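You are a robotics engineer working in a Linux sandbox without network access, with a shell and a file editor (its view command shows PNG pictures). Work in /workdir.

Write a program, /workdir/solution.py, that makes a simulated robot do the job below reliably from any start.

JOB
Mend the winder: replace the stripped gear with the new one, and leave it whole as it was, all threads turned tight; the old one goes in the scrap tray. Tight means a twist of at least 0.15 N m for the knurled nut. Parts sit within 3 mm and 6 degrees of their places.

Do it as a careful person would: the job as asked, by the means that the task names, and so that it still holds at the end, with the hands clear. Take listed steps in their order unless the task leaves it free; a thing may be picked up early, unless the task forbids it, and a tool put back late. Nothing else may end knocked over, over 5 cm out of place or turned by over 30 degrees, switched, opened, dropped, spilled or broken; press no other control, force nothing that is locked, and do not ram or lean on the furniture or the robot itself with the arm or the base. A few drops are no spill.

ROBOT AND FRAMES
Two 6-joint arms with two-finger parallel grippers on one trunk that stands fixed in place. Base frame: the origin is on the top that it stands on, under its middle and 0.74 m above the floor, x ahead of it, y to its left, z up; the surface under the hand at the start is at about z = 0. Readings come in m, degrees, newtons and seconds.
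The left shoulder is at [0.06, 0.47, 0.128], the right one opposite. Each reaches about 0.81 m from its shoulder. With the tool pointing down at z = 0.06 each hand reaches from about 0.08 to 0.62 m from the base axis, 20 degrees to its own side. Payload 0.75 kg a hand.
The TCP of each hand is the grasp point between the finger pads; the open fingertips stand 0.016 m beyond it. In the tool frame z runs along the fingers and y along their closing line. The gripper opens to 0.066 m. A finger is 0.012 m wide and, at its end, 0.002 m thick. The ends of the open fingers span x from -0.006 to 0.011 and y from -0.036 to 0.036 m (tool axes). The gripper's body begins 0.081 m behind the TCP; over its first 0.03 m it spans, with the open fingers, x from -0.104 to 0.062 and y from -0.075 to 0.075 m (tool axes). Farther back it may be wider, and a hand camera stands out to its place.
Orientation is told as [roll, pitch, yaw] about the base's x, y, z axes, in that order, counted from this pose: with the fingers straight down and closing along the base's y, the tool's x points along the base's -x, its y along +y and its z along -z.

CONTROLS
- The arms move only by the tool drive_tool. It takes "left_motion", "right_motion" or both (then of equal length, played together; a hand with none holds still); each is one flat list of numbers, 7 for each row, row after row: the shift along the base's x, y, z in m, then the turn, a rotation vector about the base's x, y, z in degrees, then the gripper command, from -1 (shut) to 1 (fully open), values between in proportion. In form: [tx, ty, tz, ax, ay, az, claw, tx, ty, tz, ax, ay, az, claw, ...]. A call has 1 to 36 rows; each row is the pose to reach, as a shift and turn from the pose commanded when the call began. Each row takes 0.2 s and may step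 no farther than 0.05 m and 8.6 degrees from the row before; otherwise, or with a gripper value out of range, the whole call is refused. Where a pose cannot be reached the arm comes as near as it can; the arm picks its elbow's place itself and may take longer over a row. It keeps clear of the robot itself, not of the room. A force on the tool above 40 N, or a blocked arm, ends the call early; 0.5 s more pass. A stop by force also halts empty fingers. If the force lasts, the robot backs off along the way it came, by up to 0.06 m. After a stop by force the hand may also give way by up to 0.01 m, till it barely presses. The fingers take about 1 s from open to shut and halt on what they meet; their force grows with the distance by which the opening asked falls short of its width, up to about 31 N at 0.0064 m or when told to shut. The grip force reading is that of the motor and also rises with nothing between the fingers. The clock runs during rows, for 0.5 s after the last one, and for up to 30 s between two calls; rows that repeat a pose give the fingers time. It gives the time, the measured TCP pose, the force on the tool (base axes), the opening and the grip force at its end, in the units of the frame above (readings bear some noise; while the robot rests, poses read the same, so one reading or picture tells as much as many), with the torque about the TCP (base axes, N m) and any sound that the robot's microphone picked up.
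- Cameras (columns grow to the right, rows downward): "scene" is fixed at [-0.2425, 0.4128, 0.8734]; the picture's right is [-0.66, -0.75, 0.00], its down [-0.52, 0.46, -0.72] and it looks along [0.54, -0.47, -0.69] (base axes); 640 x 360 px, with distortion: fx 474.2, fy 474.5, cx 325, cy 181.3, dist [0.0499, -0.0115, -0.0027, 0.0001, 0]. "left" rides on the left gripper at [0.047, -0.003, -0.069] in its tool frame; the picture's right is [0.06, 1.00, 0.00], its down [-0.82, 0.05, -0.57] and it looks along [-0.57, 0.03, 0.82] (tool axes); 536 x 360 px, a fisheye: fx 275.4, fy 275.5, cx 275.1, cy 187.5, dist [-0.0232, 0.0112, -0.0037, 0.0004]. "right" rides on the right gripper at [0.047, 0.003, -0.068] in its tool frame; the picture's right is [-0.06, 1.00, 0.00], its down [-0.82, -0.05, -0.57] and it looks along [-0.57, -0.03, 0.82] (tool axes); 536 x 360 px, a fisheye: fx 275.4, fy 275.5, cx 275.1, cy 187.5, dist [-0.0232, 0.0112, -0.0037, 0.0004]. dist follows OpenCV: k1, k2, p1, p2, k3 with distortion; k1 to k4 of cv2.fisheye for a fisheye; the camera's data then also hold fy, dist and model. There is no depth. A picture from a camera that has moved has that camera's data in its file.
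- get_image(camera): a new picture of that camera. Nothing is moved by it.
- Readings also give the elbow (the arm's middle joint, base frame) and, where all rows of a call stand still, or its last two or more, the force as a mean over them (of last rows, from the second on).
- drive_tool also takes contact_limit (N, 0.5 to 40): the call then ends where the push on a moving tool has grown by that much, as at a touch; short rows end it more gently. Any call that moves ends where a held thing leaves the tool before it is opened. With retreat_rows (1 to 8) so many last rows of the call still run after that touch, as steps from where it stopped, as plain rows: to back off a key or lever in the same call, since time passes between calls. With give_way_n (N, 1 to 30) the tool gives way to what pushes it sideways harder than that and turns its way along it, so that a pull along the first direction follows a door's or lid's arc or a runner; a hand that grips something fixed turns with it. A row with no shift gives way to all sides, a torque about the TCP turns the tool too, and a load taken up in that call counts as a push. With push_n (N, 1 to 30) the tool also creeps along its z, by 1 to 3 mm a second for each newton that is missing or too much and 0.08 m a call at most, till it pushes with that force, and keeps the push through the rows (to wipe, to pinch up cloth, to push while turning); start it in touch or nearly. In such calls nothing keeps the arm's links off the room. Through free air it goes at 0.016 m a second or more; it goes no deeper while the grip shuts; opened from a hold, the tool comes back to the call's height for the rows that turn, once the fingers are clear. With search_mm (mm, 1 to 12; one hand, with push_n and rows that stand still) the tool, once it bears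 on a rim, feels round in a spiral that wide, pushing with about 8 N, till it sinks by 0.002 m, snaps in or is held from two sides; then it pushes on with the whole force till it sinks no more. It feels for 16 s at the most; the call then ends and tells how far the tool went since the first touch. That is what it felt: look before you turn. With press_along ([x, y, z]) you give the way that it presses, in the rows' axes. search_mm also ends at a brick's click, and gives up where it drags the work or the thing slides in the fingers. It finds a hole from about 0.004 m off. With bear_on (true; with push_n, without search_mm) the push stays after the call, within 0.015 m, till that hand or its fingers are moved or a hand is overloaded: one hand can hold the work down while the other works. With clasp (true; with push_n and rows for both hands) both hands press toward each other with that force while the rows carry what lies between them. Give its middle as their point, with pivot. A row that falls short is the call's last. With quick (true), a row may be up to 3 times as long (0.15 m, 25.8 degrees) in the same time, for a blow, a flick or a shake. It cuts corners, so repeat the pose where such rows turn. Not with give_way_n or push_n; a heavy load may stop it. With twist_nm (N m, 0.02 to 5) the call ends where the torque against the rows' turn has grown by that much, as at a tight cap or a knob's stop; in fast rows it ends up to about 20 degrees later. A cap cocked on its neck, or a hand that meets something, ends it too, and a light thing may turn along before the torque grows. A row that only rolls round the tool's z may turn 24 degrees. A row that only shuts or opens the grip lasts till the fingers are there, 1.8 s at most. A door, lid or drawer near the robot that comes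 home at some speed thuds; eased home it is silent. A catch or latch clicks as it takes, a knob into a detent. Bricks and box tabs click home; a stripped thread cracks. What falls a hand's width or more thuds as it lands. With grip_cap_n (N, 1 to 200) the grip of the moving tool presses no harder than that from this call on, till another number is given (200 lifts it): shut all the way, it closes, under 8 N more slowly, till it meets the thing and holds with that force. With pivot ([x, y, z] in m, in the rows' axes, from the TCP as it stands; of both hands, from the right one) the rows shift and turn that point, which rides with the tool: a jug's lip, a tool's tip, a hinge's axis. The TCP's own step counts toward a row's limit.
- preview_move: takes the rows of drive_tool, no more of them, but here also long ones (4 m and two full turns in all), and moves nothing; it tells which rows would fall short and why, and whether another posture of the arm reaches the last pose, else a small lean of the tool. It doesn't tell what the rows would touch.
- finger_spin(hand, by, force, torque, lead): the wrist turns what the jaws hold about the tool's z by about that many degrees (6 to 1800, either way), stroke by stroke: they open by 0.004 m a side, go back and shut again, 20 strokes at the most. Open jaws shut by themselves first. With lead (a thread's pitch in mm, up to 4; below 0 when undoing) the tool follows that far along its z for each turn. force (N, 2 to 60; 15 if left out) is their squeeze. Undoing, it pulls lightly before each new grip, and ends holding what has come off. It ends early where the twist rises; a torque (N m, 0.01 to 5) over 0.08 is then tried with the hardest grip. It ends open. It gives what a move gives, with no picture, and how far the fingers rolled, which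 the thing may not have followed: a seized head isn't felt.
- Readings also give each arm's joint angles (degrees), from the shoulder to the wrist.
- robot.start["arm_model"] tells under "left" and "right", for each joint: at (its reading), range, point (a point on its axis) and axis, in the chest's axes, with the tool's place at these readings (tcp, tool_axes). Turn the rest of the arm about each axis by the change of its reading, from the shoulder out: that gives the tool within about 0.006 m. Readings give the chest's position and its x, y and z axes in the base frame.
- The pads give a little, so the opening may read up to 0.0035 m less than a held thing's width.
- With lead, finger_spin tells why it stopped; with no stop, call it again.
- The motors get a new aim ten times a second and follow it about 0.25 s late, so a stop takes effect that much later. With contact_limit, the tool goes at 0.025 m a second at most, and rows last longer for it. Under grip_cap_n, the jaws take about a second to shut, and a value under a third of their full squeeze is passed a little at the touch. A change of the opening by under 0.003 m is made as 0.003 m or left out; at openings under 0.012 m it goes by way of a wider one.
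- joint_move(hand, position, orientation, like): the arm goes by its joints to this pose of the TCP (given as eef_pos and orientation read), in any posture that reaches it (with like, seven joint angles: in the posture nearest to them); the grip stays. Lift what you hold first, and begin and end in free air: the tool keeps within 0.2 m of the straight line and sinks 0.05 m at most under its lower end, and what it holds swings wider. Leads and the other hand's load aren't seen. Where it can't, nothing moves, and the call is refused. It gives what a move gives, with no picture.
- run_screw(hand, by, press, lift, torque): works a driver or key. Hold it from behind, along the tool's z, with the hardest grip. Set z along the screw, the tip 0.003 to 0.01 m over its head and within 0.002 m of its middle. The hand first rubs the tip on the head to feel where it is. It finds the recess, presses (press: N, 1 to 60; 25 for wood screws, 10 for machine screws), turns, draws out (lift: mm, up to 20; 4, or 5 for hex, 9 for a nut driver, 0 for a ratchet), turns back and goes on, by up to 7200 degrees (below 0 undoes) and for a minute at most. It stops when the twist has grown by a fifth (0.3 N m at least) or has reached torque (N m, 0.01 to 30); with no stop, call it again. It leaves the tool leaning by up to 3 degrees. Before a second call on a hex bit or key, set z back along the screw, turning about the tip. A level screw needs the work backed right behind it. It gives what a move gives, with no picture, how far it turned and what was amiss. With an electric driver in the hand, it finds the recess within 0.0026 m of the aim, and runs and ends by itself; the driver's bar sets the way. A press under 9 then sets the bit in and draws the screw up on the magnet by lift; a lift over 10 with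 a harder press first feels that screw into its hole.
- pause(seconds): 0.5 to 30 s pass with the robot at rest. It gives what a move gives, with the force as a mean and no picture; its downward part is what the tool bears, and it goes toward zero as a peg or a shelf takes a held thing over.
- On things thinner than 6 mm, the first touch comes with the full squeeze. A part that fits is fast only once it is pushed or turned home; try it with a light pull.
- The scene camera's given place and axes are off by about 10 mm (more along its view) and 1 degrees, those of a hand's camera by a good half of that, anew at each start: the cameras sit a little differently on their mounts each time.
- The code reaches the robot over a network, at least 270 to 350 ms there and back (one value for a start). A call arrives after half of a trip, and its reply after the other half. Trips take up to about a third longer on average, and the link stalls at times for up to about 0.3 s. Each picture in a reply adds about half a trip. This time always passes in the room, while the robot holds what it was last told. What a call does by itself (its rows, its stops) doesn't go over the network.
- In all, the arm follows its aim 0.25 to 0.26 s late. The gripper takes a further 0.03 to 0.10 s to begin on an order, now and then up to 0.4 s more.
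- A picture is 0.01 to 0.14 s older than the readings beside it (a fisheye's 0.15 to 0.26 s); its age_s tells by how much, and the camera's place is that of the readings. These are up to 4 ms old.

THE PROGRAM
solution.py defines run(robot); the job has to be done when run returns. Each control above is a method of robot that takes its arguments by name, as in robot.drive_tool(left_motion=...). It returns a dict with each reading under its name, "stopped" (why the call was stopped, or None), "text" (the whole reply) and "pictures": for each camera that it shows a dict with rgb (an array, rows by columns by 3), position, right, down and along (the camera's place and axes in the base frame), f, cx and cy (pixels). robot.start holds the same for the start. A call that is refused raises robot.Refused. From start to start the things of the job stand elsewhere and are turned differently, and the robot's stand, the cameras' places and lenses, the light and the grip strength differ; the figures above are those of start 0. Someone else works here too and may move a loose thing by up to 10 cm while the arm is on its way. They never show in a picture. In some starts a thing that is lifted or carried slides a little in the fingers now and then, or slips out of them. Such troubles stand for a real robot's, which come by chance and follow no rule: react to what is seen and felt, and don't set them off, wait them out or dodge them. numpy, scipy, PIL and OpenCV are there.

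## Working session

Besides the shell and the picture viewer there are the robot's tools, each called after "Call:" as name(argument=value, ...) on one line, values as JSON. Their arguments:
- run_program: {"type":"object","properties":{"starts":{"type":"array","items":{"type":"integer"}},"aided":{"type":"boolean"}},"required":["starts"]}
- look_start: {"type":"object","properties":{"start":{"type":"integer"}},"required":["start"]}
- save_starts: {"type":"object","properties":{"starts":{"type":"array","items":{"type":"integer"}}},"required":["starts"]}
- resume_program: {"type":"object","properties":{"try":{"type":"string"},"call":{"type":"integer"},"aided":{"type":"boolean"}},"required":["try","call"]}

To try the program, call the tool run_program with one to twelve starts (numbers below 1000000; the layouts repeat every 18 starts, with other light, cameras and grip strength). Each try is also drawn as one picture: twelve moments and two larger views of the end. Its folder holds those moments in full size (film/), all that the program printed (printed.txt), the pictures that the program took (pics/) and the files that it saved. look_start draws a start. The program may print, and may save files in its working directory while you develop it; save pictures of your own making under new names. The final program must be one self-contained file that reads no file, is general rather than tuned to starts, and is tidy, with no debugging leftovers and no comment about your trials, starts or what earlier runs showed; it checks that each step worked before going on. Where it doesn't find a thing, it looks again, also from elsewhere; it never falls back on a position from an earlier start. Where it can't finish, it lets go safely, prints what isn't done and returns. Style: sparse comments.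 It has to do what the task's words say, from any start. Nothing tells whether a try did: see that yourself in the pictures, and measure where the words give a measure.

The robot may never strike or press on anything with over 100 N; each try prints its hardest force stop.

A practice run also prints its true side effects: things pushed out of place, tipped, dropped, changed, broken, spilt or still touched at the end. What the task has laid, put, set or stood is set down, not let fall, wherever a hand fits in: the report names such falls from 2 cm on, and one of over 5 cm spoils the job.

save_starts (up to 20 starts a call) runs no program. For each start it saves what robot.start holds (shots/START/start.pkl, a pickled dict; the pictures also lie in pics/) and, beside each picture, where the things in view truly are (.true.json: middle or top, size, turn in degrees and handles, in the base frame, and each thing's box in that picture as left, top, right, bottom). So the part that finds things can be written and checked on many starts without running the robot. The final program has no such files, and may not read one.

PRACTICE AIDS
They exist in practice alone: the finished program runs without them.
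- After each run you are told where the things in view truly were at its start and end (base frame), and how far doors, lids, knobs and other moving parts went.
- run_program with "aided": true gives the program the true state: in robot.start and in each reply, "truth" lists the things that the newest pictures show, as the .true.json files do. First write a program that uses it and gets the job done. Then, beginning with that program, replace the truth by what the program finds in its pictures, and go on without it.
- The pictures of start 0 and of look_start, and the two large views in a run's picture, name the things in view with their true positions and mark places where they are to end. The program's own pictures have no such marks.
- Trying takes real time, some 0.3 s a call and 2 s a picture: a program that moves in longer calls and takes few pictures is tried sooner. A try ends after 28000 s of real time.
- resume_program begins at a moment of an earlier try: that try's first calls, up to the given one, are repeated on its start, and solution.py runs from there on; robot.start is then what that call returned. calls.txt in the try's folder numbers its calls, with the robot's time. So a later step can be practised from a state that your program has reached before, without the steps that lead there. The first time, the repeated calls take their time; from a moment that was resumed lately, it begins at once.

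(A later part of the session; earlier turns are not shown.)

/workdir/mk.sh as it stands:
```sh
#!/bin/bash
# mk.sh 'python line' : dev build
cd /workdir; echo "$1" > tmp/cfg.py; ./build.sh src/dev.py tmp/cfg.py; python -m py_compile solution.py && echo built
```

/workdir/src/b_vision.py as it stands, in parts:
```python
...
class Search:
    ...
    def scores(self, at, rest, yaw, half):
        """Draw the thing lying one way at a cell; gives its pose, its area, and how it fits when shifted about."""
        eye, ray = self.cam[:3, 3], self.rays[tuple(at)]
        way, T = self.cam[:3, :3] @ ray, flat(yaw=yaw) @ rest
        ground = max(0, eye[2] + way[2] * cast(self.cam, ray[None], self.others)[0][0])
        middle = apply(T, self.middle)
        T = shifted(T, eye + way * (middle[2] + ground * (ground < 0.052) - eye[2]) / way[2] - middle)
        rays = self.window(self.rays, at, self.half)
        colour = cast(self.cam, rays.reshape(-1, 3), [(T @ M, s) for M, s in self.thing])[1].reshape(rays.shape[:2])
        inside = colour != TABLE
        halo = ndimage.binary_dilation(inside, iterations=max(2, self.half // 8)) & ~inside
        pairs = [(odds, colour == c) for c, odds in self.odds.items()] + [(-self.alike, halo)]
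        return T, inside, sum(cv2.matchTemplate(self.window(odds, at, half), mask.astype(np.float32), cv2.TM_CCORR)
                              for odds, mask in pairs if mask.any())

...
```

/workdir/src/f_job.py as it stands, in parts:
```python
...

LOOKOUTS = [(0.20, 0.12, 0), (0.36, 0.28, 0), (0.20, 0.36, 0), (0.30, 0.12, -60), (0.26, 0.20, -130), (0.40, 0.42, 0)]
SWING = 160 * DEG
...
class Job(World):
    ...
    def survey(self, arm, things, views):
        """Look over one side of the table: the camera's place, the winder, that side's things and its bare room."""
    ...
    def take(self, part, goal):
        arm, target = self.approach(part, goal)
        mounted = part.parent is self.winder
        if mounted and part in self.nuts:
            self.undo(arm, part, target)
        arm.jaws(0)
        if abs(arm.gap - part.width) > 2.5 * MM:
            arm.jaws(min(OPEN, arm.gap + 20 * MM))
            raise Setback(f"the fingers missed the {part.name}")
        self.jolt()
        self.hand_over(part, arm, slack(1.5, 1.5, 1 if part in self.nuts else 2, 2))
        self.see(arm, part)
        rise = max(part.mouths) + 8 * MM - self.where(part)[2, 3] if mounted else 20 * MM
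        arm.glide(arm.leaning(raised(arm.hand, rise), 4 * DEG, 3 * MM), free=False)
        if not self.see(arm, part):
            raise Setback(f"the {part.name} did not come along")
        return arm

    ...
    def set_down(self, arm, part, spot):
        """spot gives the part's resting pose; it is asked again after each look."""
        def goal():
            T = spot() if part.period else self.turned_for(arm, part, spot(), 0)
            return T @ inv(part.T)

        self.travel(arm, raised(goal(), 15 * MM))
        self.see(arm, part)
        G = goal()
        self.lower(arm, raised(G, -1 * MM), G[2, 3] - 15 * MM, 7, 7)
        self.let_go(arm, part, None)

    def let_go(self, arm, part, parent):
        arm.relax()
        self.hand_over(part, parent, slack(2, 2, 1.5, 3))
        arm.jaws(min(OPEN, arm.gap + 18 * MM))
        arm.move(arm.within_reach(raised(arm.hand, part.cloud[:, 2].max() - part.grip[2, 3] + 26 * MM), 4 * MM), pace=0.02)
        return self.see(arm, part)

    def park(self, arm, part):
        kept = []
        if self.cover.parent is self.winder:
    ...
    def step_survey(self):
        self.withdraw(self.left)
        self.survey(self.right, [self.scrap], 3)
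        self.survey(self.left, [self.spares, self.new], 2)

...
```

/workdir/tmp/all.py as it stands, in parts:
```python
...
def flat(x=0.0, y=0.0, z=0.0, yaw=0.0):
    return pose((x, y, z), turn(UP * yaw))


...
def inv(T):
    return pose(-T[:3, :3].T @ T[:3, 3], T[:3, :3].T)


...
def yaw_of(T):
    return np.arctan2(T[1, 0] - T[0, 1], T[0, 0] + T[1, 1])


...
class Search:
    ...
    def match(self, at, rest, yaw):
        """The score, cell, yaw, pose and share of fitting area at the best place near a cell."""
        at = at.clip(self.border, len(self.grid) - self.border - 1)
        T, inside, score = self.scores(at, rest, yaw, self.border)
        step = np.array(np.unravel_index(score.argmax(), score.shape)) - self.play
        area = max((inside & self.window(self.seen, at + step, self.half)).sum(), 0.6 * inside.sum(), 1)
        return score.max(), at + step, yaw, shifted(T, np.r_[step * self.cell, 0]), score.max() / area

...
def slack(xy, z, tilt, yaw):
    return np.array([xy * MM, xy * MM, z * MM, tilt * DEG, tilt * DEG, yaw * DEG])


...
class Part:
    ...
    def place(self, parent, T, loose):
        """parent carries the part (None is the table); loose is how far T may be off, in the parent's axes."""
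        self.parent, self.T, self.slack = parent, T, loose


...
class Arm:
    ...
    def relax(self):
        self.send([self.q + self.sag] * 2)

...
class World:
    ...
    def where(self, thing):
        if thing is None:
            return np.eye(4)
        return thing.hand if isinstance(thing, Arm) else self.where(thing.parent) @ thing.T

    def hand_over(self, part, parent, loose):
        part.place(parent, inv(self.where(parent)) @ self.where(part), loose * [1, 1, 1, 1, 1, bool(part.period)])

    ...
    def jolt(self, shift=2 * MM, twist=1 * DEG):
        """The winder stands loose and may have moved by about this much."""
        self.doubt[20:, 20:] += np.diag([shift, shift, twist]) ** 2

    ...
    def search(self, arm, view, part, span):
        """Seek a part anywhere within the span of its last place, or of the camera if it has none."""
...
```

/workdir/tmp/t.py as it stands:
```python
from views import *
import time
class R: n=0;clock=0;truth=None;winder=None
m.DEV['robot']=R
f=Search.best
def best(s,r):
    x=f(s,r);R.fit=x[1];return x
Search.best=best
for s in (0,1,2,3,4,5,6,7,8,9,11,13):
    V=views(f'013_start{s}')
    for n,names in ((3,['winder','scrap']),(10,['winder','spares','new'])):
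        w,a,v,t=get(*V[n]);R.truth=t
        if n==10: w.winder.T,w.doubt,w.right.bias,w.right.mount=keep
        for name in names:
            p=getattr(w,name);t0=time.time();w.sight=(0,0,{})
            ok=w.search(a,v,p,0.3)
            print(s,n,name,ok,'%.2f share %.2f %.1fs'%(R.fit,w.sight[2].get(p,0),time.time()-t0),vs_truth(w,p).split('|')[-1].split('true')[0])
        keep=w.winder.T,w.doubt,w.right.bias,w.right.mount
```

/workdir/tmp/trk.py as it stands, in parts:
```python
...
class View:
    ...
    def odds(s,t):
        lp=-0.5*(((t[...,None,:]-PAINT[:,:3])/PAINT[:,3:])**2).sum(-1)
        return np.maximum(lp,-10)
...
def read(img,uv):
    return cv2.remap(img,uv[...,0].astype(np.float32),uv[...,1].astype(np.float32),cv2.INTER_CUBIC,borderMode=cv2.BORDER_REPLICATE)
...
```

View /workdir/tmp/a.png

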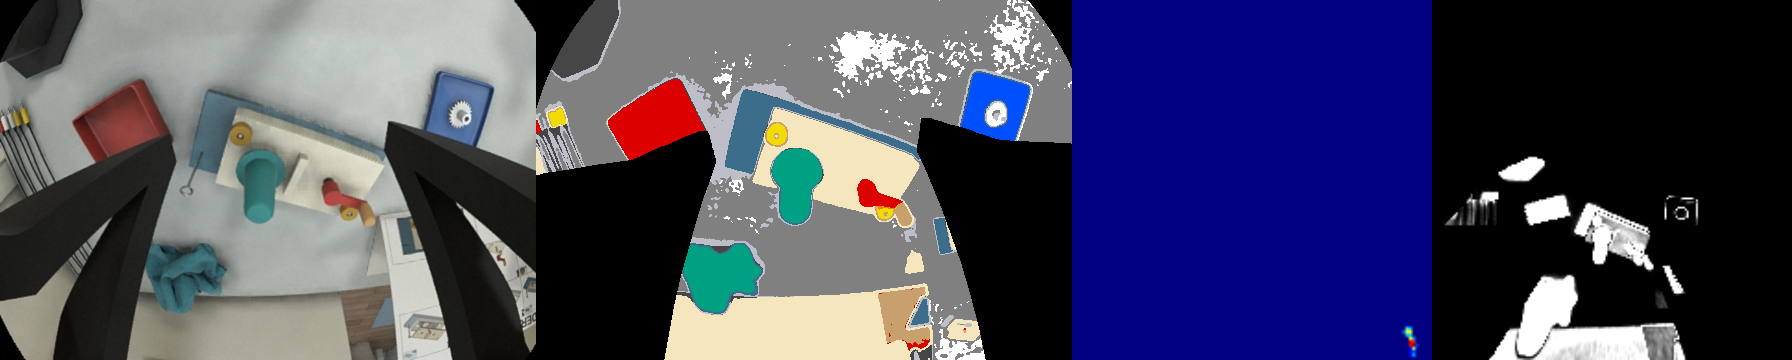

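```bash
cd /workdir; python - <<'EOF'
p='src/b_vision.py';s=open(p).read()
s=s.replace("""        pairs = [(odds, colour == c) for c, odds in self.odds.items()] + [(-self.alike, halo)]
""","""        pairs = [(odds if half else odds.clip(-0.1, 1), colour == c) for c, odds in self.odds.items()]
        pairs.append((-self.alike, halo if half else 0.5 * halo))
""")
open(p,'w').write(s)
EOF
sed -i 's/^for s in (0,1,2,3,4,5,6,7,8,9,11,13):/tp=m.tooth_phase\ndef tph(*a):\n    r=tp(*a);print("   clear %.3f"%r[1],end="");return r\nm.tooth_phase=tph\nfor s in (1,5,7,8,9,11,13):/' tmp/t.py; PYTHONPATH=$PYTHONPATH:tmp python tmp/t.py
```

```text
1 3 winder True 0.43 share 0.93 1.0s abs err [  6.1 -10.3] yaw -2.4 
1 3 scrap True 0.90 share 0.00 0.9s  err [ 0.5  1.  -0.5] yaw 1.4 tilt 0.0
1 10 winder True 0.44 share 0.87 1.0s abs err [ 5.3 -4.3] yaw -0.8 
1 10 spares True 0.72 share 0.72 0.6s (no truth)
   clear 0.0131 10 new True 0.91 share 1.00 0.6s  err [ 0.3 -0.2 -1.6] yaw 6.3 tilt 0.1
5 3 winder True 0.60 share 0.90 0.9s abs err [ 0.5 -3.9] yaw 2.4 
5 3 scrap True 0.95 share 0.60 0.6s  err [-0.2  1.6 -1. ] yaw 0.6 tilt 0.2
5 10 winder True 0.67 share 0.87 1.0s abs err [-7.7  4.2] yaw -1.0 
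5 10 spares True 0.72 share 0.86 0.6s  err [-0.4 -1.1 -1.2] yaw 0.4 tilt 1.0
   clear 0.0235 10 new True 0.91 share 1.00 0.6s  err [-0.1 -1.  -1.8] yaw 5.7 tilt 0.1
7 3 winder True 0.72 share 0.90 1.0s abs err [ 3.1 -2.7] yaw -1.2 
7 3 scrap True 0.92 share 0.78 0.6s  err [ 0.2  0.9 -0.8] yaw 1.0 tilt 0.7
7 10 winder True 0.36 share 0.85 0.9s abs err [ 7.4 10.3] yaw 1.2 
7 10 spares True 0.75 share 0.88 0.5s  err [ 1.2 -2.  -0.7] yaw 0.4 tilt 0.8
   clear 0.0317 10 new True 0.92 share 1.00 0.5s  err [ 0.4 -1.6 -1.2] yaw 0.0 tilt 0.1
8 3 winder True 0.63 share 0.94 1.0s abs err [3.1 4.7] yaw -2.2 
8 3 scrap True 0.93 share 0.62 0.6s  err [ 0.9  3.6 -1.7] yaw 0.4 tilt 0.1
8 10 winder True 0.30 share 0.89 1.1s abs err [-5.5 -9. ] yaw -0.8 
8 10 spares True 0.72 share 0.79 0.7s  err [-1.5 -2.1 -1.1] yaw 0.1 tilt 0.6
   clear 0.0308 10 new True 0.94 share 1.00 0.6s  err [-1.6 -1.  -1.6] yaw 0.5 tilt 0.0
9 3 winder True 0.58 share 0.89 1.0s abs err [-0.5 -2.5] yaw -1.5 
9 3 scrap True 0.92 share 0.56 0.6s  err [-1.  -0.5 -1.4] yaw -1.2 tilt 0.5
9 10 winder True 0.40 share 0.82 1.0s abs err [ 4.6 -1.8] yaw 2.2 
9 10 spares True 0.70 share 0.84 0.6s (no truth)
   clear 0.0189 10 new True 0.91 share 1.00 0.6s  err [-1.4  0.5 -1.7] yaw 2.7 tilt 0.1
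11 3 winder True 0.67 share 0.91 1.1s abs err [-15.    5.3] yaw 4.0 
11 3 scrap True 0.88 share 0.54 0.7s  err [ 0.4 -0.9 -0.9] yaw -0.7 tilt 0.2
11 10 winder True 0.73 share 0.87 1.0s abs err [10.8  9.3] yaw 3.2 
11 10 spares True 0.72 share 0.84 0.6s (no truth)
   clear 0.02111 10 new True 0.91 share 1.00 0.6s  err [-1.2  1.6 -1.5] yaw -1.6 tilt 0.1
13 3 winder True 0.59 share 0.90 1.0s abs err [-3.3  0.4] yaw 2.9 
13 3 scrap True 0.75 share 0.53 0.6s  err [-0.2  0.  -0.7] yaw -0.8 tilt 0.4
13 10 winder True 0.45 share 0.95 1.2s abs err [6.2 4.8] yaw 1.3 
13 10 spares True 0.73 share 0.82 0.8s  err [-0.7  2.1 -0.7] yaw -0.1 tilt 0.9
   clear 0.03713 10 new True 0.90 share 1.00 0.7s  err [-0.3  2.2 -1.3] yaw -0.1 tilt 0.1
```

```bash
cd /workdir; python - <<'EOF'
p='src/f_job.py';s=open(p).read()
s=s.replace("""        self.let_go(arm, part, None)

    def let_go(self, arm, part, parent):
        arm.relax()
        self.hand_over(part, parent, slack(2, 2, 1.5, 3))
""","""        arm.relax()
        lying = self.where(part) @ inv(part.rest)
        level = (spot() @ inv(part.rest))[2, 3]
        part.place(None, flat(*lying[:2, 3], level, yaw_of(lying)) @ part.rest, slack(2, 0.5, 0.7, 3 * bool(part.period)))
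        self.let_go(arm, part)

    def let_go(self, arm, part):
""")
s=s.replace("""        self.jolt()
        self.let_go(arm, part, self.winder)
""","""        self.jolt()
        arm.relax()
        self.hand_over(part, self.winder, slack(1, 2, 1.5, 3))
        self.let_go(arm, part)
""")
s=s.replace("LOOKOUTS = [(0.20, 0.12, 0),","LOOKOUTS = [(0.18, 0.12, 0),")
s=s.replace("self.survey(self.left, [self.spares, self.new], 2)","self.survey(self.left, [self.spares, self.new], 1)")
open(p,'w').write(s)
EOF
./mk.sh ''; for i in 0 1 7 8 9 13; do python tmp/mock.py $i | tail -2; grep -c LIMIT tmp/mock/$i/dev.txt; grep '^.\{12\} *\(park\|put_on\|choose_spot.*\[\]\)' tmp/mock/$i/dev.txt | cut -c12- | tr -s ' ' | tr '\n' ';' | sed 's/choose_spot [a-z]* [a-z ]*\[\] ->//g'; echo; done
```

```text
built

0 sim time 18
0

The winder is mended.
1 sim time 670
0
 park right cone;  [ 350. -220. 0.]/-87 ; park left crank;  [ 95.5 125.4 3.9]/-147 ; park right cone nut;  [ 365. -100. 0.]/-87 ; park left crank nut;  [350. 125. 0.]/-87 ; park right cover;  [ 110. -190. 0.]/-87 ; put_on left new gear; put_on right cover; put_on left crank nut; put_on right cone nut; put_on left crank; put_on right cone;
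The winder is mended.
7 sim time 637
0
 park right cone;  [ 140. -250. 0.]/-112 ; park right crank;  [125.6 65.1 3.9]/-172 ; park right cone nut;  [ 155. -355. 0.]/-112 ; park right crank nut;  [275. 50. 0.]/-112 ; park right cover;  [185. -85. 0.]/-112 ; put_on left new gear; put_on right cover; put_on right crank nut; put_on right cone nut; put_on right crank; put_on right cone;

8 sim time 17
0

The winder is mended.
9 sim time 667
0
 park right cone;  [ 155. -205. 0.]/-87 ; park left crank;  [140.3 215.6 3.9]/-117 ; park right cone nut;  [ 320. -400. 0.]/-87 ; park left crank nut;  [305. 380. 0.]/-87 ; park right cover;  [320. -25. 0.]/-87 ; put_on left new gear; put_on right cover; put_on left crank nut; put_on right cone nut; put_on left crank; put_on right cone;

13 sim time 17
0
```

Call:
run_program(starts=[18,19,25,26,28], aided=true)

```text
start 18: the program ran to its end; ended at 420 s after 193 calls; force stops 3, the hardest at 49 N; side effects: none; picture: runs/014_start18/film.png
truly, at the start (base frame, m): yarn winder middle [0.251, -0.088, 0.058], turned -58.0 degrees; crank gear middle [0.222, -0.042, 0.048], turned -58.0 degrees; new gear middle [0.31, 0.138, 0.017], turned -93.0 degrees; gear cover middle [0.243, -0.076, 0.055], turned -58.0 degrees; knurled nut middle [0.224, 0.018, 0.056], turned -58.0 degrees; knurled nut middle [0.263, -0.171, 0.056], turned -58.0 degrees; winder crank middle [0.21, -0.022, 0.089], turned -58.0 degrees; winding cone middle [0.273, -0.123, 0.103], turned -58.0 degrees; scrap tray inside top [0.279, -0.348, 0.004], turned -71.0 degrees; yellow plug lead middle [0.354, -0.567, 0.002]; scrap tray middle [0.279, -0.348, 0.018], turned -71.0 degrees; yellow plug middle [0.494, -0.553, 0.006],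 turned -130.0 degrees; yellow plug middle [0.494, -0.581, 0.006], turned 109.0 degrees; white plug lead middle [0.354, -0.615, 0.002]; white plug middle [0.494, -0.601, 0.006], turned 129.0 degrees; yellow plug middle [0.222, -0.553, 0.006], turned -130.0 degrees
truly, at the end (base frame, m): yarn winder middle [0.222, -0.13, 0.058], turned -45.0 degrees; crank gear middle [0.183, -0.091, 0.048], turned -4.0 degrees; spindle gear middle [0.251, -0.159, 0.044], turned -46.0 degrees; new gear middle [0.29, 0.111, 0.017], turned -90.0 degrees; gear cover middle [0.452, -0.36, 0.011], turned -89.0 degrees; knurled nut middle [0.341, -0.495, 0.007], turned 5.0 degrees; knurled nut middle [0.141, -0.277, 0.013], turned 69.0 degrees; winder crank middle [0.456, -0.106, 0.021], turned -59.0 degrees; winding cone middle [0.144, -0.22, 0.047], turned -67.0 degrees; stripped gear middle [0.281, -0.346, 0.017], turned -149.0 degrees; scrap tray inside top [0.28, -0.348, 0.004], turned -71.0 degrees; scrap tray middle [0.28, -0.348, 0.018], turned -71.0 degrees; yellow plug middle [0.222, -0.553, 0.006], turned -130.0 degrees; yellow plug lead middle [0.354, -0.567, 0.002]; white plug lead middle [0.354, -0.615, 0.002]; red plug middle [0.222, -0.677, 0.006], turned -150.0 degrees
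new gear: the fingers missed the new gear
new gear: stopped in row 10 (right hand): the force on the tool passed its limit at 49 N (the readings are from after the stop); the commanded pose is now the measured one
new gear: stopped in row 11 (right hand): the force on the tool passed its limit at 47 N (the readings are from after the stop); the commanded pose is now the measured one
new gear: stopped in row 12 (right hand): the force on the tool passed its limit at 40 N (the readings are from after the stop); the commanded pose is now the measured one
Stopped: the new gear could not be moved. Not done: fit the new gear; fit the cover; fit the crank nut; fit the cone nut; fit the crank; fit the cone; clear the hands.

start 19: the program ran to its end; ended at 982 s after 461 calls; force stops 0; side effects: none; picture: runs/014_start19/film.png
truly, at the start (base frame, m): yarn winder middle [0.241, -0.017, 0.058], turned -87.0 degrees; new gear middle [0.269, 0.234, 0.017], turned -120.0 degrees; gear cover middle [0.241, -0.002, 0.055], turned -87.0 degrees; knurled nut middle [0.269, 0.09, 0.056], turned -87.0 degrees; knurled nut middle [0.213, -0.095, 0.056], turned -87.0 degrees; winder crank middle [0.237, 0.061, 0.089], turned -87.0 degrees; winding cone middle [0.244, -0.058, 0.103], turned -87.0 degrees; scrap tray inside top [0.26, -0.335, 0.004], turned -109.0 degrees; scrap tray middle [0.26, -0.335, 0.018], turned -109.0 degrees; winder leaflet middle [0.589, 0.272, 0.133], turned -83.0 degrees; yellow plug lead middle [0.354, -0.517, 0.002]; blue spares tray middle [0.269, 0.234, 0.007], turned -120.0 degrees; yellow plug middle [0.222, -0.503, 0.006], turned -130.0 degrees; teal t-shirt middle [0.619, -0.262, 0.03], its own corners (two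 of the hem, then the upper outer ends) [[0.627, -0.301, 0.004], [0.572, -0.288, 0.001], [0.615, -0.2, 0.001], [0.685, -0.325, 0.001]], the middle of its top edge [0.661, -0.265, 0.003], 20% lying open; yellow plug middle [0.222, -0.531, 0.006], turned 109.0 degrees; white plug lead middle [0.354, -0.565, 0.002]
truly, at the end (base frame, m): yarn winder middle [0.228, -0.002, 0.058], turned -79.0 degrees; spindle gear middle [0.236, -0.042, 0.044], turned -80.0 degrees; gear cover middle [0.226, 0.014, 0.055], turned -79.0 degrees; knurled nut middle [0.24, 0.108, 0.056], turned -19.0 degrees; knurled nut middle [0.21, -0.084, 0.056], turned 58.0 degrees; winder crank middle [0.213, 0.074, 0.089], turned -79.0 degrees; winding cone middle [0.236, -0.042, 0.103], turned -112.0 degrees; stripped gear middle [0.262, -0.334, 0.017], turned -145.0 degrees; scrap tray inside top [0.26, -0.335, 0.004], turned -109.0 degrees; yellow plug lead middle [0.354, -0.517, 0.002]; yellow plug middle [0.222, -0.503, 0.006], turned -130.0 degrees; scrap tray middle [0.26, -0.335, 0.018], turned -109.0 degrees; yellow plug middle [0.222, -0.531, 0.006], turned 109.0 degrees; white plug middle [0.222, -0.551, 0.006], turned 129.0 degrees; white plug lead middle [0.354, -0.565, 0.002]; white plug middle [0.222, -0.579, 0.006], turned 104.0 degrees
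The winder is mended.

start 25: the program ran to its end; ended at 601 s after 307 calls; force stops 2, the hardest at 41 N; side effects: winder cover is still touched; picture: runs/014_start25/film.png
truly, at the start (base frame, m): yarn winder middle [0.351, -0.094, 0.058], turned -112.0 degrees; crank gear middle [0.372, -0.043, 0.048], turned -112.0 degrees; new gear middle [0.282, 0.178, 0.017], turned -94.0 degrees; gear cover middle [0.357, -0.08, 0.055], turned -112.0 degrees; knurled nut middle [0.422, -0.009, 0.056], turned -112.0 degrees; knurled nut middle [0.291, -0.152, 0.056], turned -112.0 degrees; winder crank middle [0.381, -0.022, 0.089], turned -112.0 degrees; winding cone middle [0.336, -0.131, 0.103], turned -112.0 degrees; scrap tray inside top [0.285, -0.334, 0.004], turned -75.0 degrees; scrap tray middle [0.285, -0.334, 0.018], turned -75.0 degrees; winder leaflet middle [0.564, 0.285, 0.133], turned -86.0 degrees; teal t-shirt middle [0.619, -0.313, 0.03], its own corners (two of the hem, then the upper outer ends) [[0.627, -0.351, 0.004], [0.572, -0.338, 0.001], [0.615, -0.25, 0.001], [0.685, -0.375, 0.001]], the middle of its top edge [0.661, -0.315, 0.003], 20% lying open; yellow plug middle [0.222, -0.553, 0.006], turned -130.0 degrees; yellow plug lead middle [0.354, -0.567, 0.002]; blue spares tray middle [0.282, 0.178, 0.007], turned -94.0 degrees; yellow plug middle [0.222, -0.581, 0.006], turned 109.0 degrees
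truly, at the end (base frame, m): yarn winder middle [0.349, -0.094, 0.058], turned -113.0 degrees; crank gear middle [0.371, -0.043, 0.048], turned -114.0 degrees; spindle gear middle [0.332, -0.132, 0.044], turned -110.0 degrees; new gear middle [0.347, -0.097, 0.031], turned -115.0 degrees; gear cover middle [0.252, -0.035, 0.011], turned -114.0 degrees; knurled nut middle [0.463, -0.273, 0.007], turned -18.0 degrees; knurled nut middle [0.169, -0.223, 0.007], turned 86.0 degrees; winder crank middle [0.435, -0.463, 0.021], turned -173.0 degrees; winding cone middle [0.449, -0.359, 0.047], turned -164.0 degrees; stripped gear middle [0.282, -0.333, 0.017], turned -154.0 degrees; scrap tray inside top [0.285, -0.334, 0.004], turned -75.0 degrees; blue spares tray middle [0.281, 0.178, 0.007], turned -94.0 degrees; scrap tray middle [0.285, -0.334, 0.018], turned -75.0 degrees; winder leaflet middle [0.564, 0.285, 0.133], turned -86.0 degrees
cone nut: stopped in row 28 (right hand): the held thing left the tool; the commanded pose is now the measured one
new gear: the fingers missed the new gear
cover: stopped in row 10 (right hand): the held thing left the tool; the commanded pose is now the measured one
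cover: stopped in row 1 (right hand): the force on the tool passed its limit at 40 N (the readings are from after the stop); the commanded pose is now the measured one
cover: stopped in row 5 (right hand): the force on the tool passed its limit at 41 N (the readings are from after the stop); the commanded pose is now the measured one
cover: the fingers missed the cover
Stopped: the cover could not be moved. Not done: fit the cover; fit the crank nut; fit the cone nut; fit the crank; fit the cone; clear the hands.

start 26: the program ran to its end; ended at 929 s after 406 calls; force stops 1, the hardest at 40 N; side effects: none; picture: runs/014_start26/film.png
truly, at the start (base frame, m): yarn winder middle [0.16, -0.075, 0.058], turned -76.0 degrees; crank gear middle [0.147, -0.022, 0.048], turned -76.0 degrees; new gear middle [0.243, 0.162, 0.017], turned -102.0 degrees; gear cover middle [0.156, -0.061, 0.055], turned -76.0 degrees; knurled nut middle [0.167, 0.035, 0.056], turned -76.0 degrees; knurled nut middle [0.146, -0.158, 0.056], turned -76.0 degrees; winder crank middle [0.141, 0.0, 0.089], turned -76.0 degrees; winding cone middle [0.169, -0.115, 0.103], turned -76.0 degrees; scrap tray inside top [0.243, -0.338, 0.004], turned -95.0 degrees; scrap tray middle [0.243, -0.338, 0.018], turned -95.0 degrees; yellow plug lead middle [0.304, -0.567, 0.002]; yellow plug middle [0.444, -0.553, 0.006], turned -130.0 degrees; white plug lead middle [0.304, -0.615, 0.002]; yellow plug middle [0.172, -0.553, 0.006], turned -130.0 degrees; yellow plug middle [0.444, -0.581, 0.006], turned 109.0 degrees; white plug middle [0.444, -0.601, 0.006], turned 129.0 degrees
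truly, at the end (base frame, m): yarn winder middle [0.133, -0.19, 0.058], turned -60.0 degrees; crank gear middle [0.105, -0.142, 0.048], turned -67.0 degrees; spindle gear middle [0.153, -0.225, 0.044], turned -72.0 degrees; new gear middle [0.134, -0.193, 0.031], turned -99.0 degrees; gear cover middle [0.125, -0.177, 0.055], turned -61.0 degrees; knurled nut middle [0.036, 0.066, 0.007], turned -108.0 degrees; knurled nut middle [0.466, -0.461, 0.007], turned 19.0 degrees; winder crank middle [0.368, -0.43, 0.021], turned -76.0 degrees; winding cone middle [0.405, -0.278, 0.047], turned -149.0 degrees; stripped gear middle [0.256, -0.359, 0.017], turned -134.0 degrees; scrap tray inside top [0.259, -0.368, 0.004], turned -86.0 degrees; blue spares tray middle [0.243, 0.162, 0.007], turned -102.0 degrees; scrap tray middle [0.259, -0.368, 0.018], turned -86.0 degrees; winder leaflet middle [0.536, 0.202, 0.133], turned -80.0 degrees
crank nut: stopped in row 3 (right hand): the force on the tool passed its limit at 40 N (the readings are from after the stop); the commanded pose is now the measured one
crank nut: the fingers missed the crank nut
crank nut: the fingers missed the crank nut
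crank nut: the fingers missed the crank nut
Stopped: the crank nut could not be moved. Not done: fit the crank nut; fit the cone nut; fit the crank; fit the cone; clear the hands.

start 28: the program ran to its end; ended at 355 s after 136 calls; force stops 0; side effects: none; picture: runs/014_start28/film.png
truly, at the start (base frame, m): yarn winder middle [0.223, -0.065, 0.058], turned -100.0 degrees; crank gear middle [0.232, -0.01, 0.048], turned -100.0 degrees; new gear middle [0.284, 0.201, 0.017], turned -78.0 degrees; gear cover middle [0.225, -0.05, 0.055], turned -100.0 degrees; knurled nut middle [0.273, 0.033, 0.056], turned -100.0 degrees; knurled nut middle [0.177, -0.135, 0.056], turned -100.0 degrees; winder crank middle [0.236, 0.012, 0.089], turned -100.0 degrees; winding cone middle [0.216, -0.105, 0.103], turned -100.0 degrees; scrap tray inside top [0.288, -0.386, 0.004], turned -117.0 degrees; scrap tray middle [0.288, -0.386, 0.018], turned -117.0 degrees; yellow plug middle [0.222, -0.553, 0.006], turned -130.0 degrees; yellow plug lead middle [0.354, -0.567, 0.002]; yellow plug middle [0.222, -0.581, 0.006], turned 109.0 degrees; white plug middle [0.222, -0.601, 0.006], turned 129.0 degrees; blue spares tray middle [0.284, 0.201, 0.007], turned -78.0 degrees; white plug lead middle [0.354, -0.615, 0.002]
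truly, at the end (base frame, m): yarn winder middle [0.223, -0.084, 0.058], turned -95.0 degrees; crank gear middle [0.228, -0.03, 0.048], turned -95.0 degrees; spindle gear middle [0.22, -0.125, 0.044], turned -96.0 degrees; new gear middle [0.284, 0.201, 0.017], turned -78.0 degrees; gear cover middle [0.225, -0.07, 0.055], turned -95.0 degrees; knurled nut middle [0.266, 0.017, 0.056], turned -95.0 degrees; knurled nut middle [0.353, -0.331, 0.013], turned 104.0 degrees; winder crank middle [0.167, -0.28, 0.021], turned -40.0 degrees; winding cone middle [0.475, -0.417, 0.047], turned -171.0 degrees; scrap tray inside top [0.287, -0.386, 0.004], turned -118.0 degrees; scrap tray middle [0.287, -0.386, 0.018], turned -118.0 degrees; blue spares tray middle [0.284, 0.201, 0.007], turned -78.0 degrees; yellow plug middle [0.222, -0.553, 0.006], turned -130.0 degrees; yellow plug middle [0.222, -0.581, 0.006], turned 109.0 degrees; yellow plug lead middle [0.354, -0.567, 0.002]; white plug middle [0.222, -0.601, 0.006], turned 129.0 degrees
cone nut: stopped in row 6 (right hand): the held thing left the tool; the commanded pose is now the measured one
cone nut: stopped in row 6 (right hand): the held thing left the tool; the commanded pose is now the measured one
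Stopped: the cone nut does not come off. Not done: take off the cone nut; take off the crank nut; take off the cover; lay the old gear in the scrap tray; fit the new gear; fit the cover; fit the crank nut; fit the cone nut; fit the crank; fit the cone; clear the hands.
```

```bash
cd /workdir; cat > tmp/dl.py <<'EOF'
"""dl.py run n0 n1 : compact dev log"""
import sys,re
run,a,b=sys.argv[1],int(sys.argv[2]),int(sys.argv[3]);drop=sys.argv[4] if len(sys.argv)>4 else 'picture|^ *look '
on=False;n=0
for l in open(f'/workdir/runs/{run}/dev.txt'):
    m=re.match(r' *(\d+) +(\d+) (.*)',l)
    if m and l[:5].strip(): n=int(m[1]);t=m[3];on=a<=n<=b
    else: t=l
    if not on or re.search(drop,t): continue
    t=re.sub(r'\s+',' ',t).replace('[ ','[').replace(' ]',']').replace('-> None ','').replace('right','R').replace('left','L').replace('. ',' ').replace('.]',']').replace('true ','').replace(' hand ',' h ')
    print(n,t.strip()[:210])
EOF
grep -h '=====' runs/014_start19/dev.txt; grep -h '!!' runs/014_start19/dev.txt | cut -c1-420 | tr -s ' '
```

```text
   0     0  ===== 0 look over the table
  10    18  ===== 1 take off the cone
  26    48  ===== 2 take off the crank
  47    83  ===== 3 take off the cone nut
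  92   200  ===== 4 take off the crank nut
 137   320  ===== 5 take off the cover
 155   352  ===== 6 lay the old gear in the scrap tray
 175   385  ===== 7 fit the new gear
 213   444  ===== 8 fit the cover
 242   489  ===== 9 fit the crank nut
 319   666  ===== 10 fit the cone nut
 382   847  ===== 11 fit the crank
 425   917  ===== 12 fit the cone
 459   976  ===== 13 clear the hands
 18 36 !! drive_tool {} ['heard: pop'] 
 37 69 !! drive_tool {} ['heard: pop'] 
 315 632 !! drive_tool {'twist_nm': 0.15} ['stopped in row 17 (left hand): the torque grew by the amount asked; the commanded pose is now the measured one'] stopped in row 17 (left hand): the torque grew by the amount asked; the commanded pose is now the measured one
 317 664 !! finger_spin {'hand': 'left', 'by': 720, 'force': 20, 'torque': 0.24, 'lead': 1} ['fingers rolled: 67.0', 'strokes: 3', 'stopped: the twist at the wrist rose to the torque asked for'] the twist at the wrist rose to the torque asked for
 374 806 !! finger_spin {'hand': 'right', 'by': 720, 'force': 20, 'torque': 0.24, 'lead': 1} ['fingers rolled: 310.0', 'strokes: 2', 'stopped: the grip shut on nothing'] the grip shut on nothing
 378 842 !! finger_spin {'hand': 'right', 'by': 720, 'force': 20, 'torque': 0.24, 'lead': 1} ['fingers rolled: 84.0', 'strokes: 4', 'stopped: the twist at the wrist rose to the torque asked for'] the twist at the wrist rose to the torque asked for
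 414 898 !! drive_tool {} ['heard: snap'] 
 451 963 !! drive_tool {} ['heard: snap'] 
```

```bash
cd /workdir; python tmp/dl.py 014_start19 10 92 'picture|^ *(take|approach|park|set_down|let_go|withdraw) '  | sed 's/look \([RL]\) \([a-z ]*\) -> \[[^]]*\]/look \2/' | cut -c1-130
```

```text
10 search L winder 0.3
10 best [[[0 0 0]/0,6.283]] -> [[234 -7.6 -0]/-88,0.7052]
10 look winder winder 0.89
10 winder: abs err [5 -1.4] yaw -1.1 [241 -17] -87
10 -> True abs err [5 -1.4] yaw -1.1 [241 -17] -87
10 search L spares tray 0.3
10 best [[[0 0 0]/0,1.571]] -> [[277.5 229.1 0]/58,0.6869]
10 look spares tray winder 0.88 spares tray 0.66
10 spares tray: (no truth)
10 -> True (no truth)
10 search L new gear 0.3
10 best [[[0 0 0]/0,0]] -> [[277.8 230.1 3]/0,0.9188]
10 teeth 22 clear 0.009 shift [0 0] turn -7.6
10 look new gear winder 0.88 new gear 1.00
10 new gear: [-249.2 41.1 17] yaw -33 tilt 0 | err [0.9 0.6 -1.6] yaw 7.1 tilt 0.1
10 -> True [-249.2 41.1 17] yaw -33 tilt 0 | err [0.9 0.6 -1.6] yaw 7.1 tilt 0.1
10 ===== 1 take off the cone
11 travel L [300 446.5 280]/0 0.066 h [299.2 446.8 283.8]/-0 lean 0.3 j7 -5 Fz -1.6 gap 65.9
12 travel R [242.8 -60.5 184]/91 0.0576 h [242.5 -61.1 179]/91 lean 0.5 j7 -23 Fz -1.5 gap 58.0
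13 look cone winder 0.87 cone 0.67
13 cone: [41.1 0.9 103] yaw 0 tilt 0 | err [-0.1 -0.9 0] yaw 0.0 tilt 0.0
15 look cone winder 0.85 cone 0.66
15 cone: [41.1 0.9 103] yaw 0 tilt 0 | err [-0.1 -0.9 0] yaw 0.0 tilt 0.0
15 settle [249.8 -58.6 125]/93 -> True miss [0.1 -0.4 -0.5]
16 jaws 0 h [250.8 -58.7 124.4]/92 lean 0.1 j7 -25 Fz 1.9 gap 33.8
17 look cone winder 0.93 cone 0.64
17 cone: [41.2 1.8 103] yaw 0 tilt 1 | err [1.2 -0.6 0.4] yaw 0.1 tilt 2.6
18 !! drive_tool {} ['heard: pop']
19 look cone winder 0.94 cone 0.64
19 cone: [41.2 1.8 124] yaw 0 tilt 2 | err [1.7 -0.5 0.1] yaw 0.1 tilt 3.7
19 choose_spot R cover -> [425 -175 0]/-87
19 choose_spot R cone [] -> [140 -220 0]/-87
20 travel R [140.3 -217.4 83.1]/73 h [140.7 -216.1 85.9]/72 lean 2.7 j7 4 Fz 0.7 gap 33.8
21 look cone winder 0.65 cone 0.63
21 cone: [196.3 -114.4 64] yaw -20 tilt 2 | err [3.4 -1.3 0.9] yaw -0.2 tilt 0.8
22 lower R [140.2 -217.6 67.3]/73 0.05327 7 7 -> False h [139.5 -218.1 69.4]/73 lean 3.3 j7 3 Fz 10.2 gap 33.8
24 jaws 0.0518 h [139.5 -218.8 69.8]/73 lean 3.6 j7 3 Fz -0.6 gap 51.8
26 look cone winder 0.77 cone 0.73
26 cone: [198.3 -113.5 47] yaw -19 tilt 0 | err [1.7 -2.3 0.1] yaw -0.2 tilt 0.8
26 ===== 2 take off the crank
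27 travel R [300 -446.5 280]/0 0.066 h [299.3 -446.6 279.1]/-0 lean 0.3 j7 8 Fz -1.5 gap 65.9
28 travel L [244.6 37.8 149.2]/92 0.0407 h [243.2 38.2 143.2]/92 lean 0.5 j7 -159 Fz -1.4 gap 41.0
29 look crank winder 0.90 crank 0.83
29 crank: [-78.1 0.1 89] yaw 0 tilt 0 | err [0.1 -0.2 1.1] yaw 0.2 tilt 0.0
31 look crank winder 0.89 crank 0.79
31 crank: [-78.1 0.1 89] yaw 0 tilt 0 | err [0.1 -0.2 1] yaw 0.2 tilt 0.0
34 settle [243.3 38.6 83.5]/93 -> False miss [-0.4 0.9 -3.5]
35 jaws 0 h [243.4 37.2 87.5]/92 lean 0.5 j7 -158 Fz -0.6 gap 23.0
36 look crank winder 1.00 crank 0.78
36 crank: [-78.1 0.1 90] yaw 0 tilt 0 | err [0.9 -0.5 0.3] yaw 0.1 tilt 0.7
37 !! drive_tool {} ['heard: pop']
38 look crank winder 0.86 crank 0.76
38 crank: [-78.2 -0.9 112] yaw 0 tilt 1 | err [1.1 0.3 0.7] yaw -0.1 tilt 1.2
38 choose_spot R cover -> [425 -175 0]/-87
38 choose_spot L crank [] -> [395.3 140.6 3.9]/-117
39 travel L [398.7 146.6 40.8]/62 h [399.2 145.7 41.4]/62 lean 20.8 j7 -85 Fz 1.0 gap 23.0
40 look crank winder 0.83 crank 0.82
40 crank: [-174.3 171.4 35] yaw -30 tilt 20 | err [0.4 -0.7 -0.6] yaw -0.2 tilt 19.9
43 lower L [398.5 146.2 25.1]/62 0.01114 7 7 -> False h [398.9 145.7 24.9]/63 lean 20.7 j7 -84 Fz 9.3 gap 23.0
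45 jaws 0.041 h [399.2 145.6 25]/63 lean 20.7 j7 -84 Fz 0.2 gap 41.0
47 look crank winder 0.82 crank 0.78
47 crank: [-174.2 172.4 21] yaw -30 tilt 19 | err [-0.2 1 -1.2] yaw 0.4 tilt 19.7
47 ===== 3 take off the cone nut
48 travel L [300 446.5 280]/0 0.066 h [298.4 445.4 283.7]/-0 lean 0.7 j7 -4 Fz -1.5 gap 65.9
49 travel R [215.8 -93.8 96.8]/-92 0.0424 h [216.4 -91.8 94.4]/-92 lean 0.1 j7 162 Fz 0.7 gap 42.8
50 look cone nut winder 0.88 cone nut 0.88
50 cone nut: [76.4 -32 56] yaw 0 tilt 0 | err [0.6 -1 -0.1] yaw 0.0 tilt 0.0
52 look cone nut winder 0.83 cone nut 0.79
52 cone nut: [76.4 -32 56] yaw 0 tilt 0 | err [0.6 -1 -0.1] yaw 0.0 tilt 0.0
53 settle [215.2 -94.6 68]/-93 -> True miss [0.1 0.6 1.2]
53 undo R cone nut
55 look cone nut winder 0.82 cone nut 0.81
55 cone nut: [76.4 -32 57] yaw -38 tilt 0 | err [0.6 -0.9 0.2] yaw 38.0 tilt 0.0
56 settle [215.1 -94.6 68.8]/-90 -> True miss [0.1 0 0.1]
56 risen R cone nut -> 0.001349
58 look cone nut winder 0.83 cone nut 0.82
58 cone nut: [76.4 -32 58] yaw -81 tilt 0 | err [0.6 -0.8 0.1] yaw 81.0 tilt 0.0
59 settle [214.9 -94.5 69.3]/-90 -> True miss [-0.4 0.3 1.1]
59 risen R cone nut -> 0.002236
61 look cone nut winder 0.81 cone nut 0.75
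61 cone nut: [76.4 -32 59] yaw -120 tilt 0 | err [0.6 -0.8 -0] yaw 120.0 tilt 0.0
63 settle [214.8 -94.3 69.8]/-90 -> False miss [-1.3 -1.4 -3]
63 risen R cone nut -> 0.003075
65 look cone nut winder 0.83 cone nut 0.82
65 cone nut: [76.4 -32 60] yaw -160 tilt 0 | err [0.6 -0.8 -0.1] yaw 160.0 tilt 0.0
66 settle [214.8 -94.4 70]/-90 -> True miss [-0.2 0.2 0.9]
66 risen R cone nut -> 0.004003
68 look cone nut winder 0.80 cone nut 0.77
68 cone nut: [76.4 -32 60] yaw 152 tilt 0 | err [0.7 -0.8 0.8] yaw -152.0 tilt 0.0
70 settle [214.6 -94.4 70]/-90 -> False miss [-1.1 -1.1 -1.3]
70 risen R cone nut -> 0.004922
72 look cone nut winder 0.83 cone nut 0.80
72 cone nut: [76.4 -32 61] yaw 110 tilt 0 | err [0.7 -0.8 0.6] yaw -110.0 tilt 0.0
74 settle [214.5 -94.4 70]/-90 -> True miss [-0.2 0.9 1.9]
74 risen R cone nut -> 0.005735
76 look cone nut winder 0.80 cone nut 0.78
76 cone nut: [76.4 -32 62] yaw 61 tilt 0 | err [0.5 -0.6 0.1] yaw -61.0 tilt 0.0
77 settle [214.5 -94.2 70]/-90 -> True miss [0.7 -0.4 0]
77 risen R cone nut -> 0.006197
79 look cone nut winder 0.82 cone nut 0.79
79 cone nut: [76.4 -32 62] yaw 22 tilt 0 | err [0.5 -0.7 0.3] yaw -22.0 tilt 0.0
80 settle [214.5 -94.4 70]/-90 -> True miss [0 -0.6 0.3]
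80 risen R cone nut -> 0.006445
81 jaws 0 h [214.6 -94.2 69.5]/-90 lean 0.6 j7 159 Fz 3.7 gap 24.8
82 look cone nut winder 0.82 cone nut 0.67
82 cone nut: [76.4 -33 62] yaw 22 tilt 0 | err [0.6 0.1 0.3] yaw -22.0 tilt 0.0
84 look cone nut winder 0.86 cone nut 0.70
84 cone nut: [76.4 -32 76] yaw 22 tilt 0 | err [0.2 -0.2 0] yaw -22.0 tilt 0.1
84 choose_spot R cover -> [425 -175 0]/-88
84 choose_spot R cone nut [] -> [425 -355 0]/-88
85 travel R [424.8 -355 29.3]/18 h [422.2 -357.3 27.4]/18 lean 1.0 j7 1 Fz 0.6 gap 24.8
86 look cone nut cone nut 0.70
86 cone nut: [346.9 160.1 22] yaw 129 tilt 1 | err [1 5.1 -2] yaw -21.6 tilt 0.5
88 lower R [424.8 -354.9 13.3]/18 -0.000737 7 7 -> False h [428.3 -353.9 14.7]/17 lean 0.6 j7 1 Fz 7.3 gap 24.8
90 jaws 0.0428 h [429.2 -352.9 14.9]/17 lean 0.9 j7 1 Fz -0.5 gap 42.8
92 look cone nut cone nut 0.81
92 cone nut: [343.2 166.3 7] yaw 128 tilt 0 | err [0.6 6.1 -0.1] yaw -20.9 tilt 0.1
92 ===== 4 take off the crank nut
```

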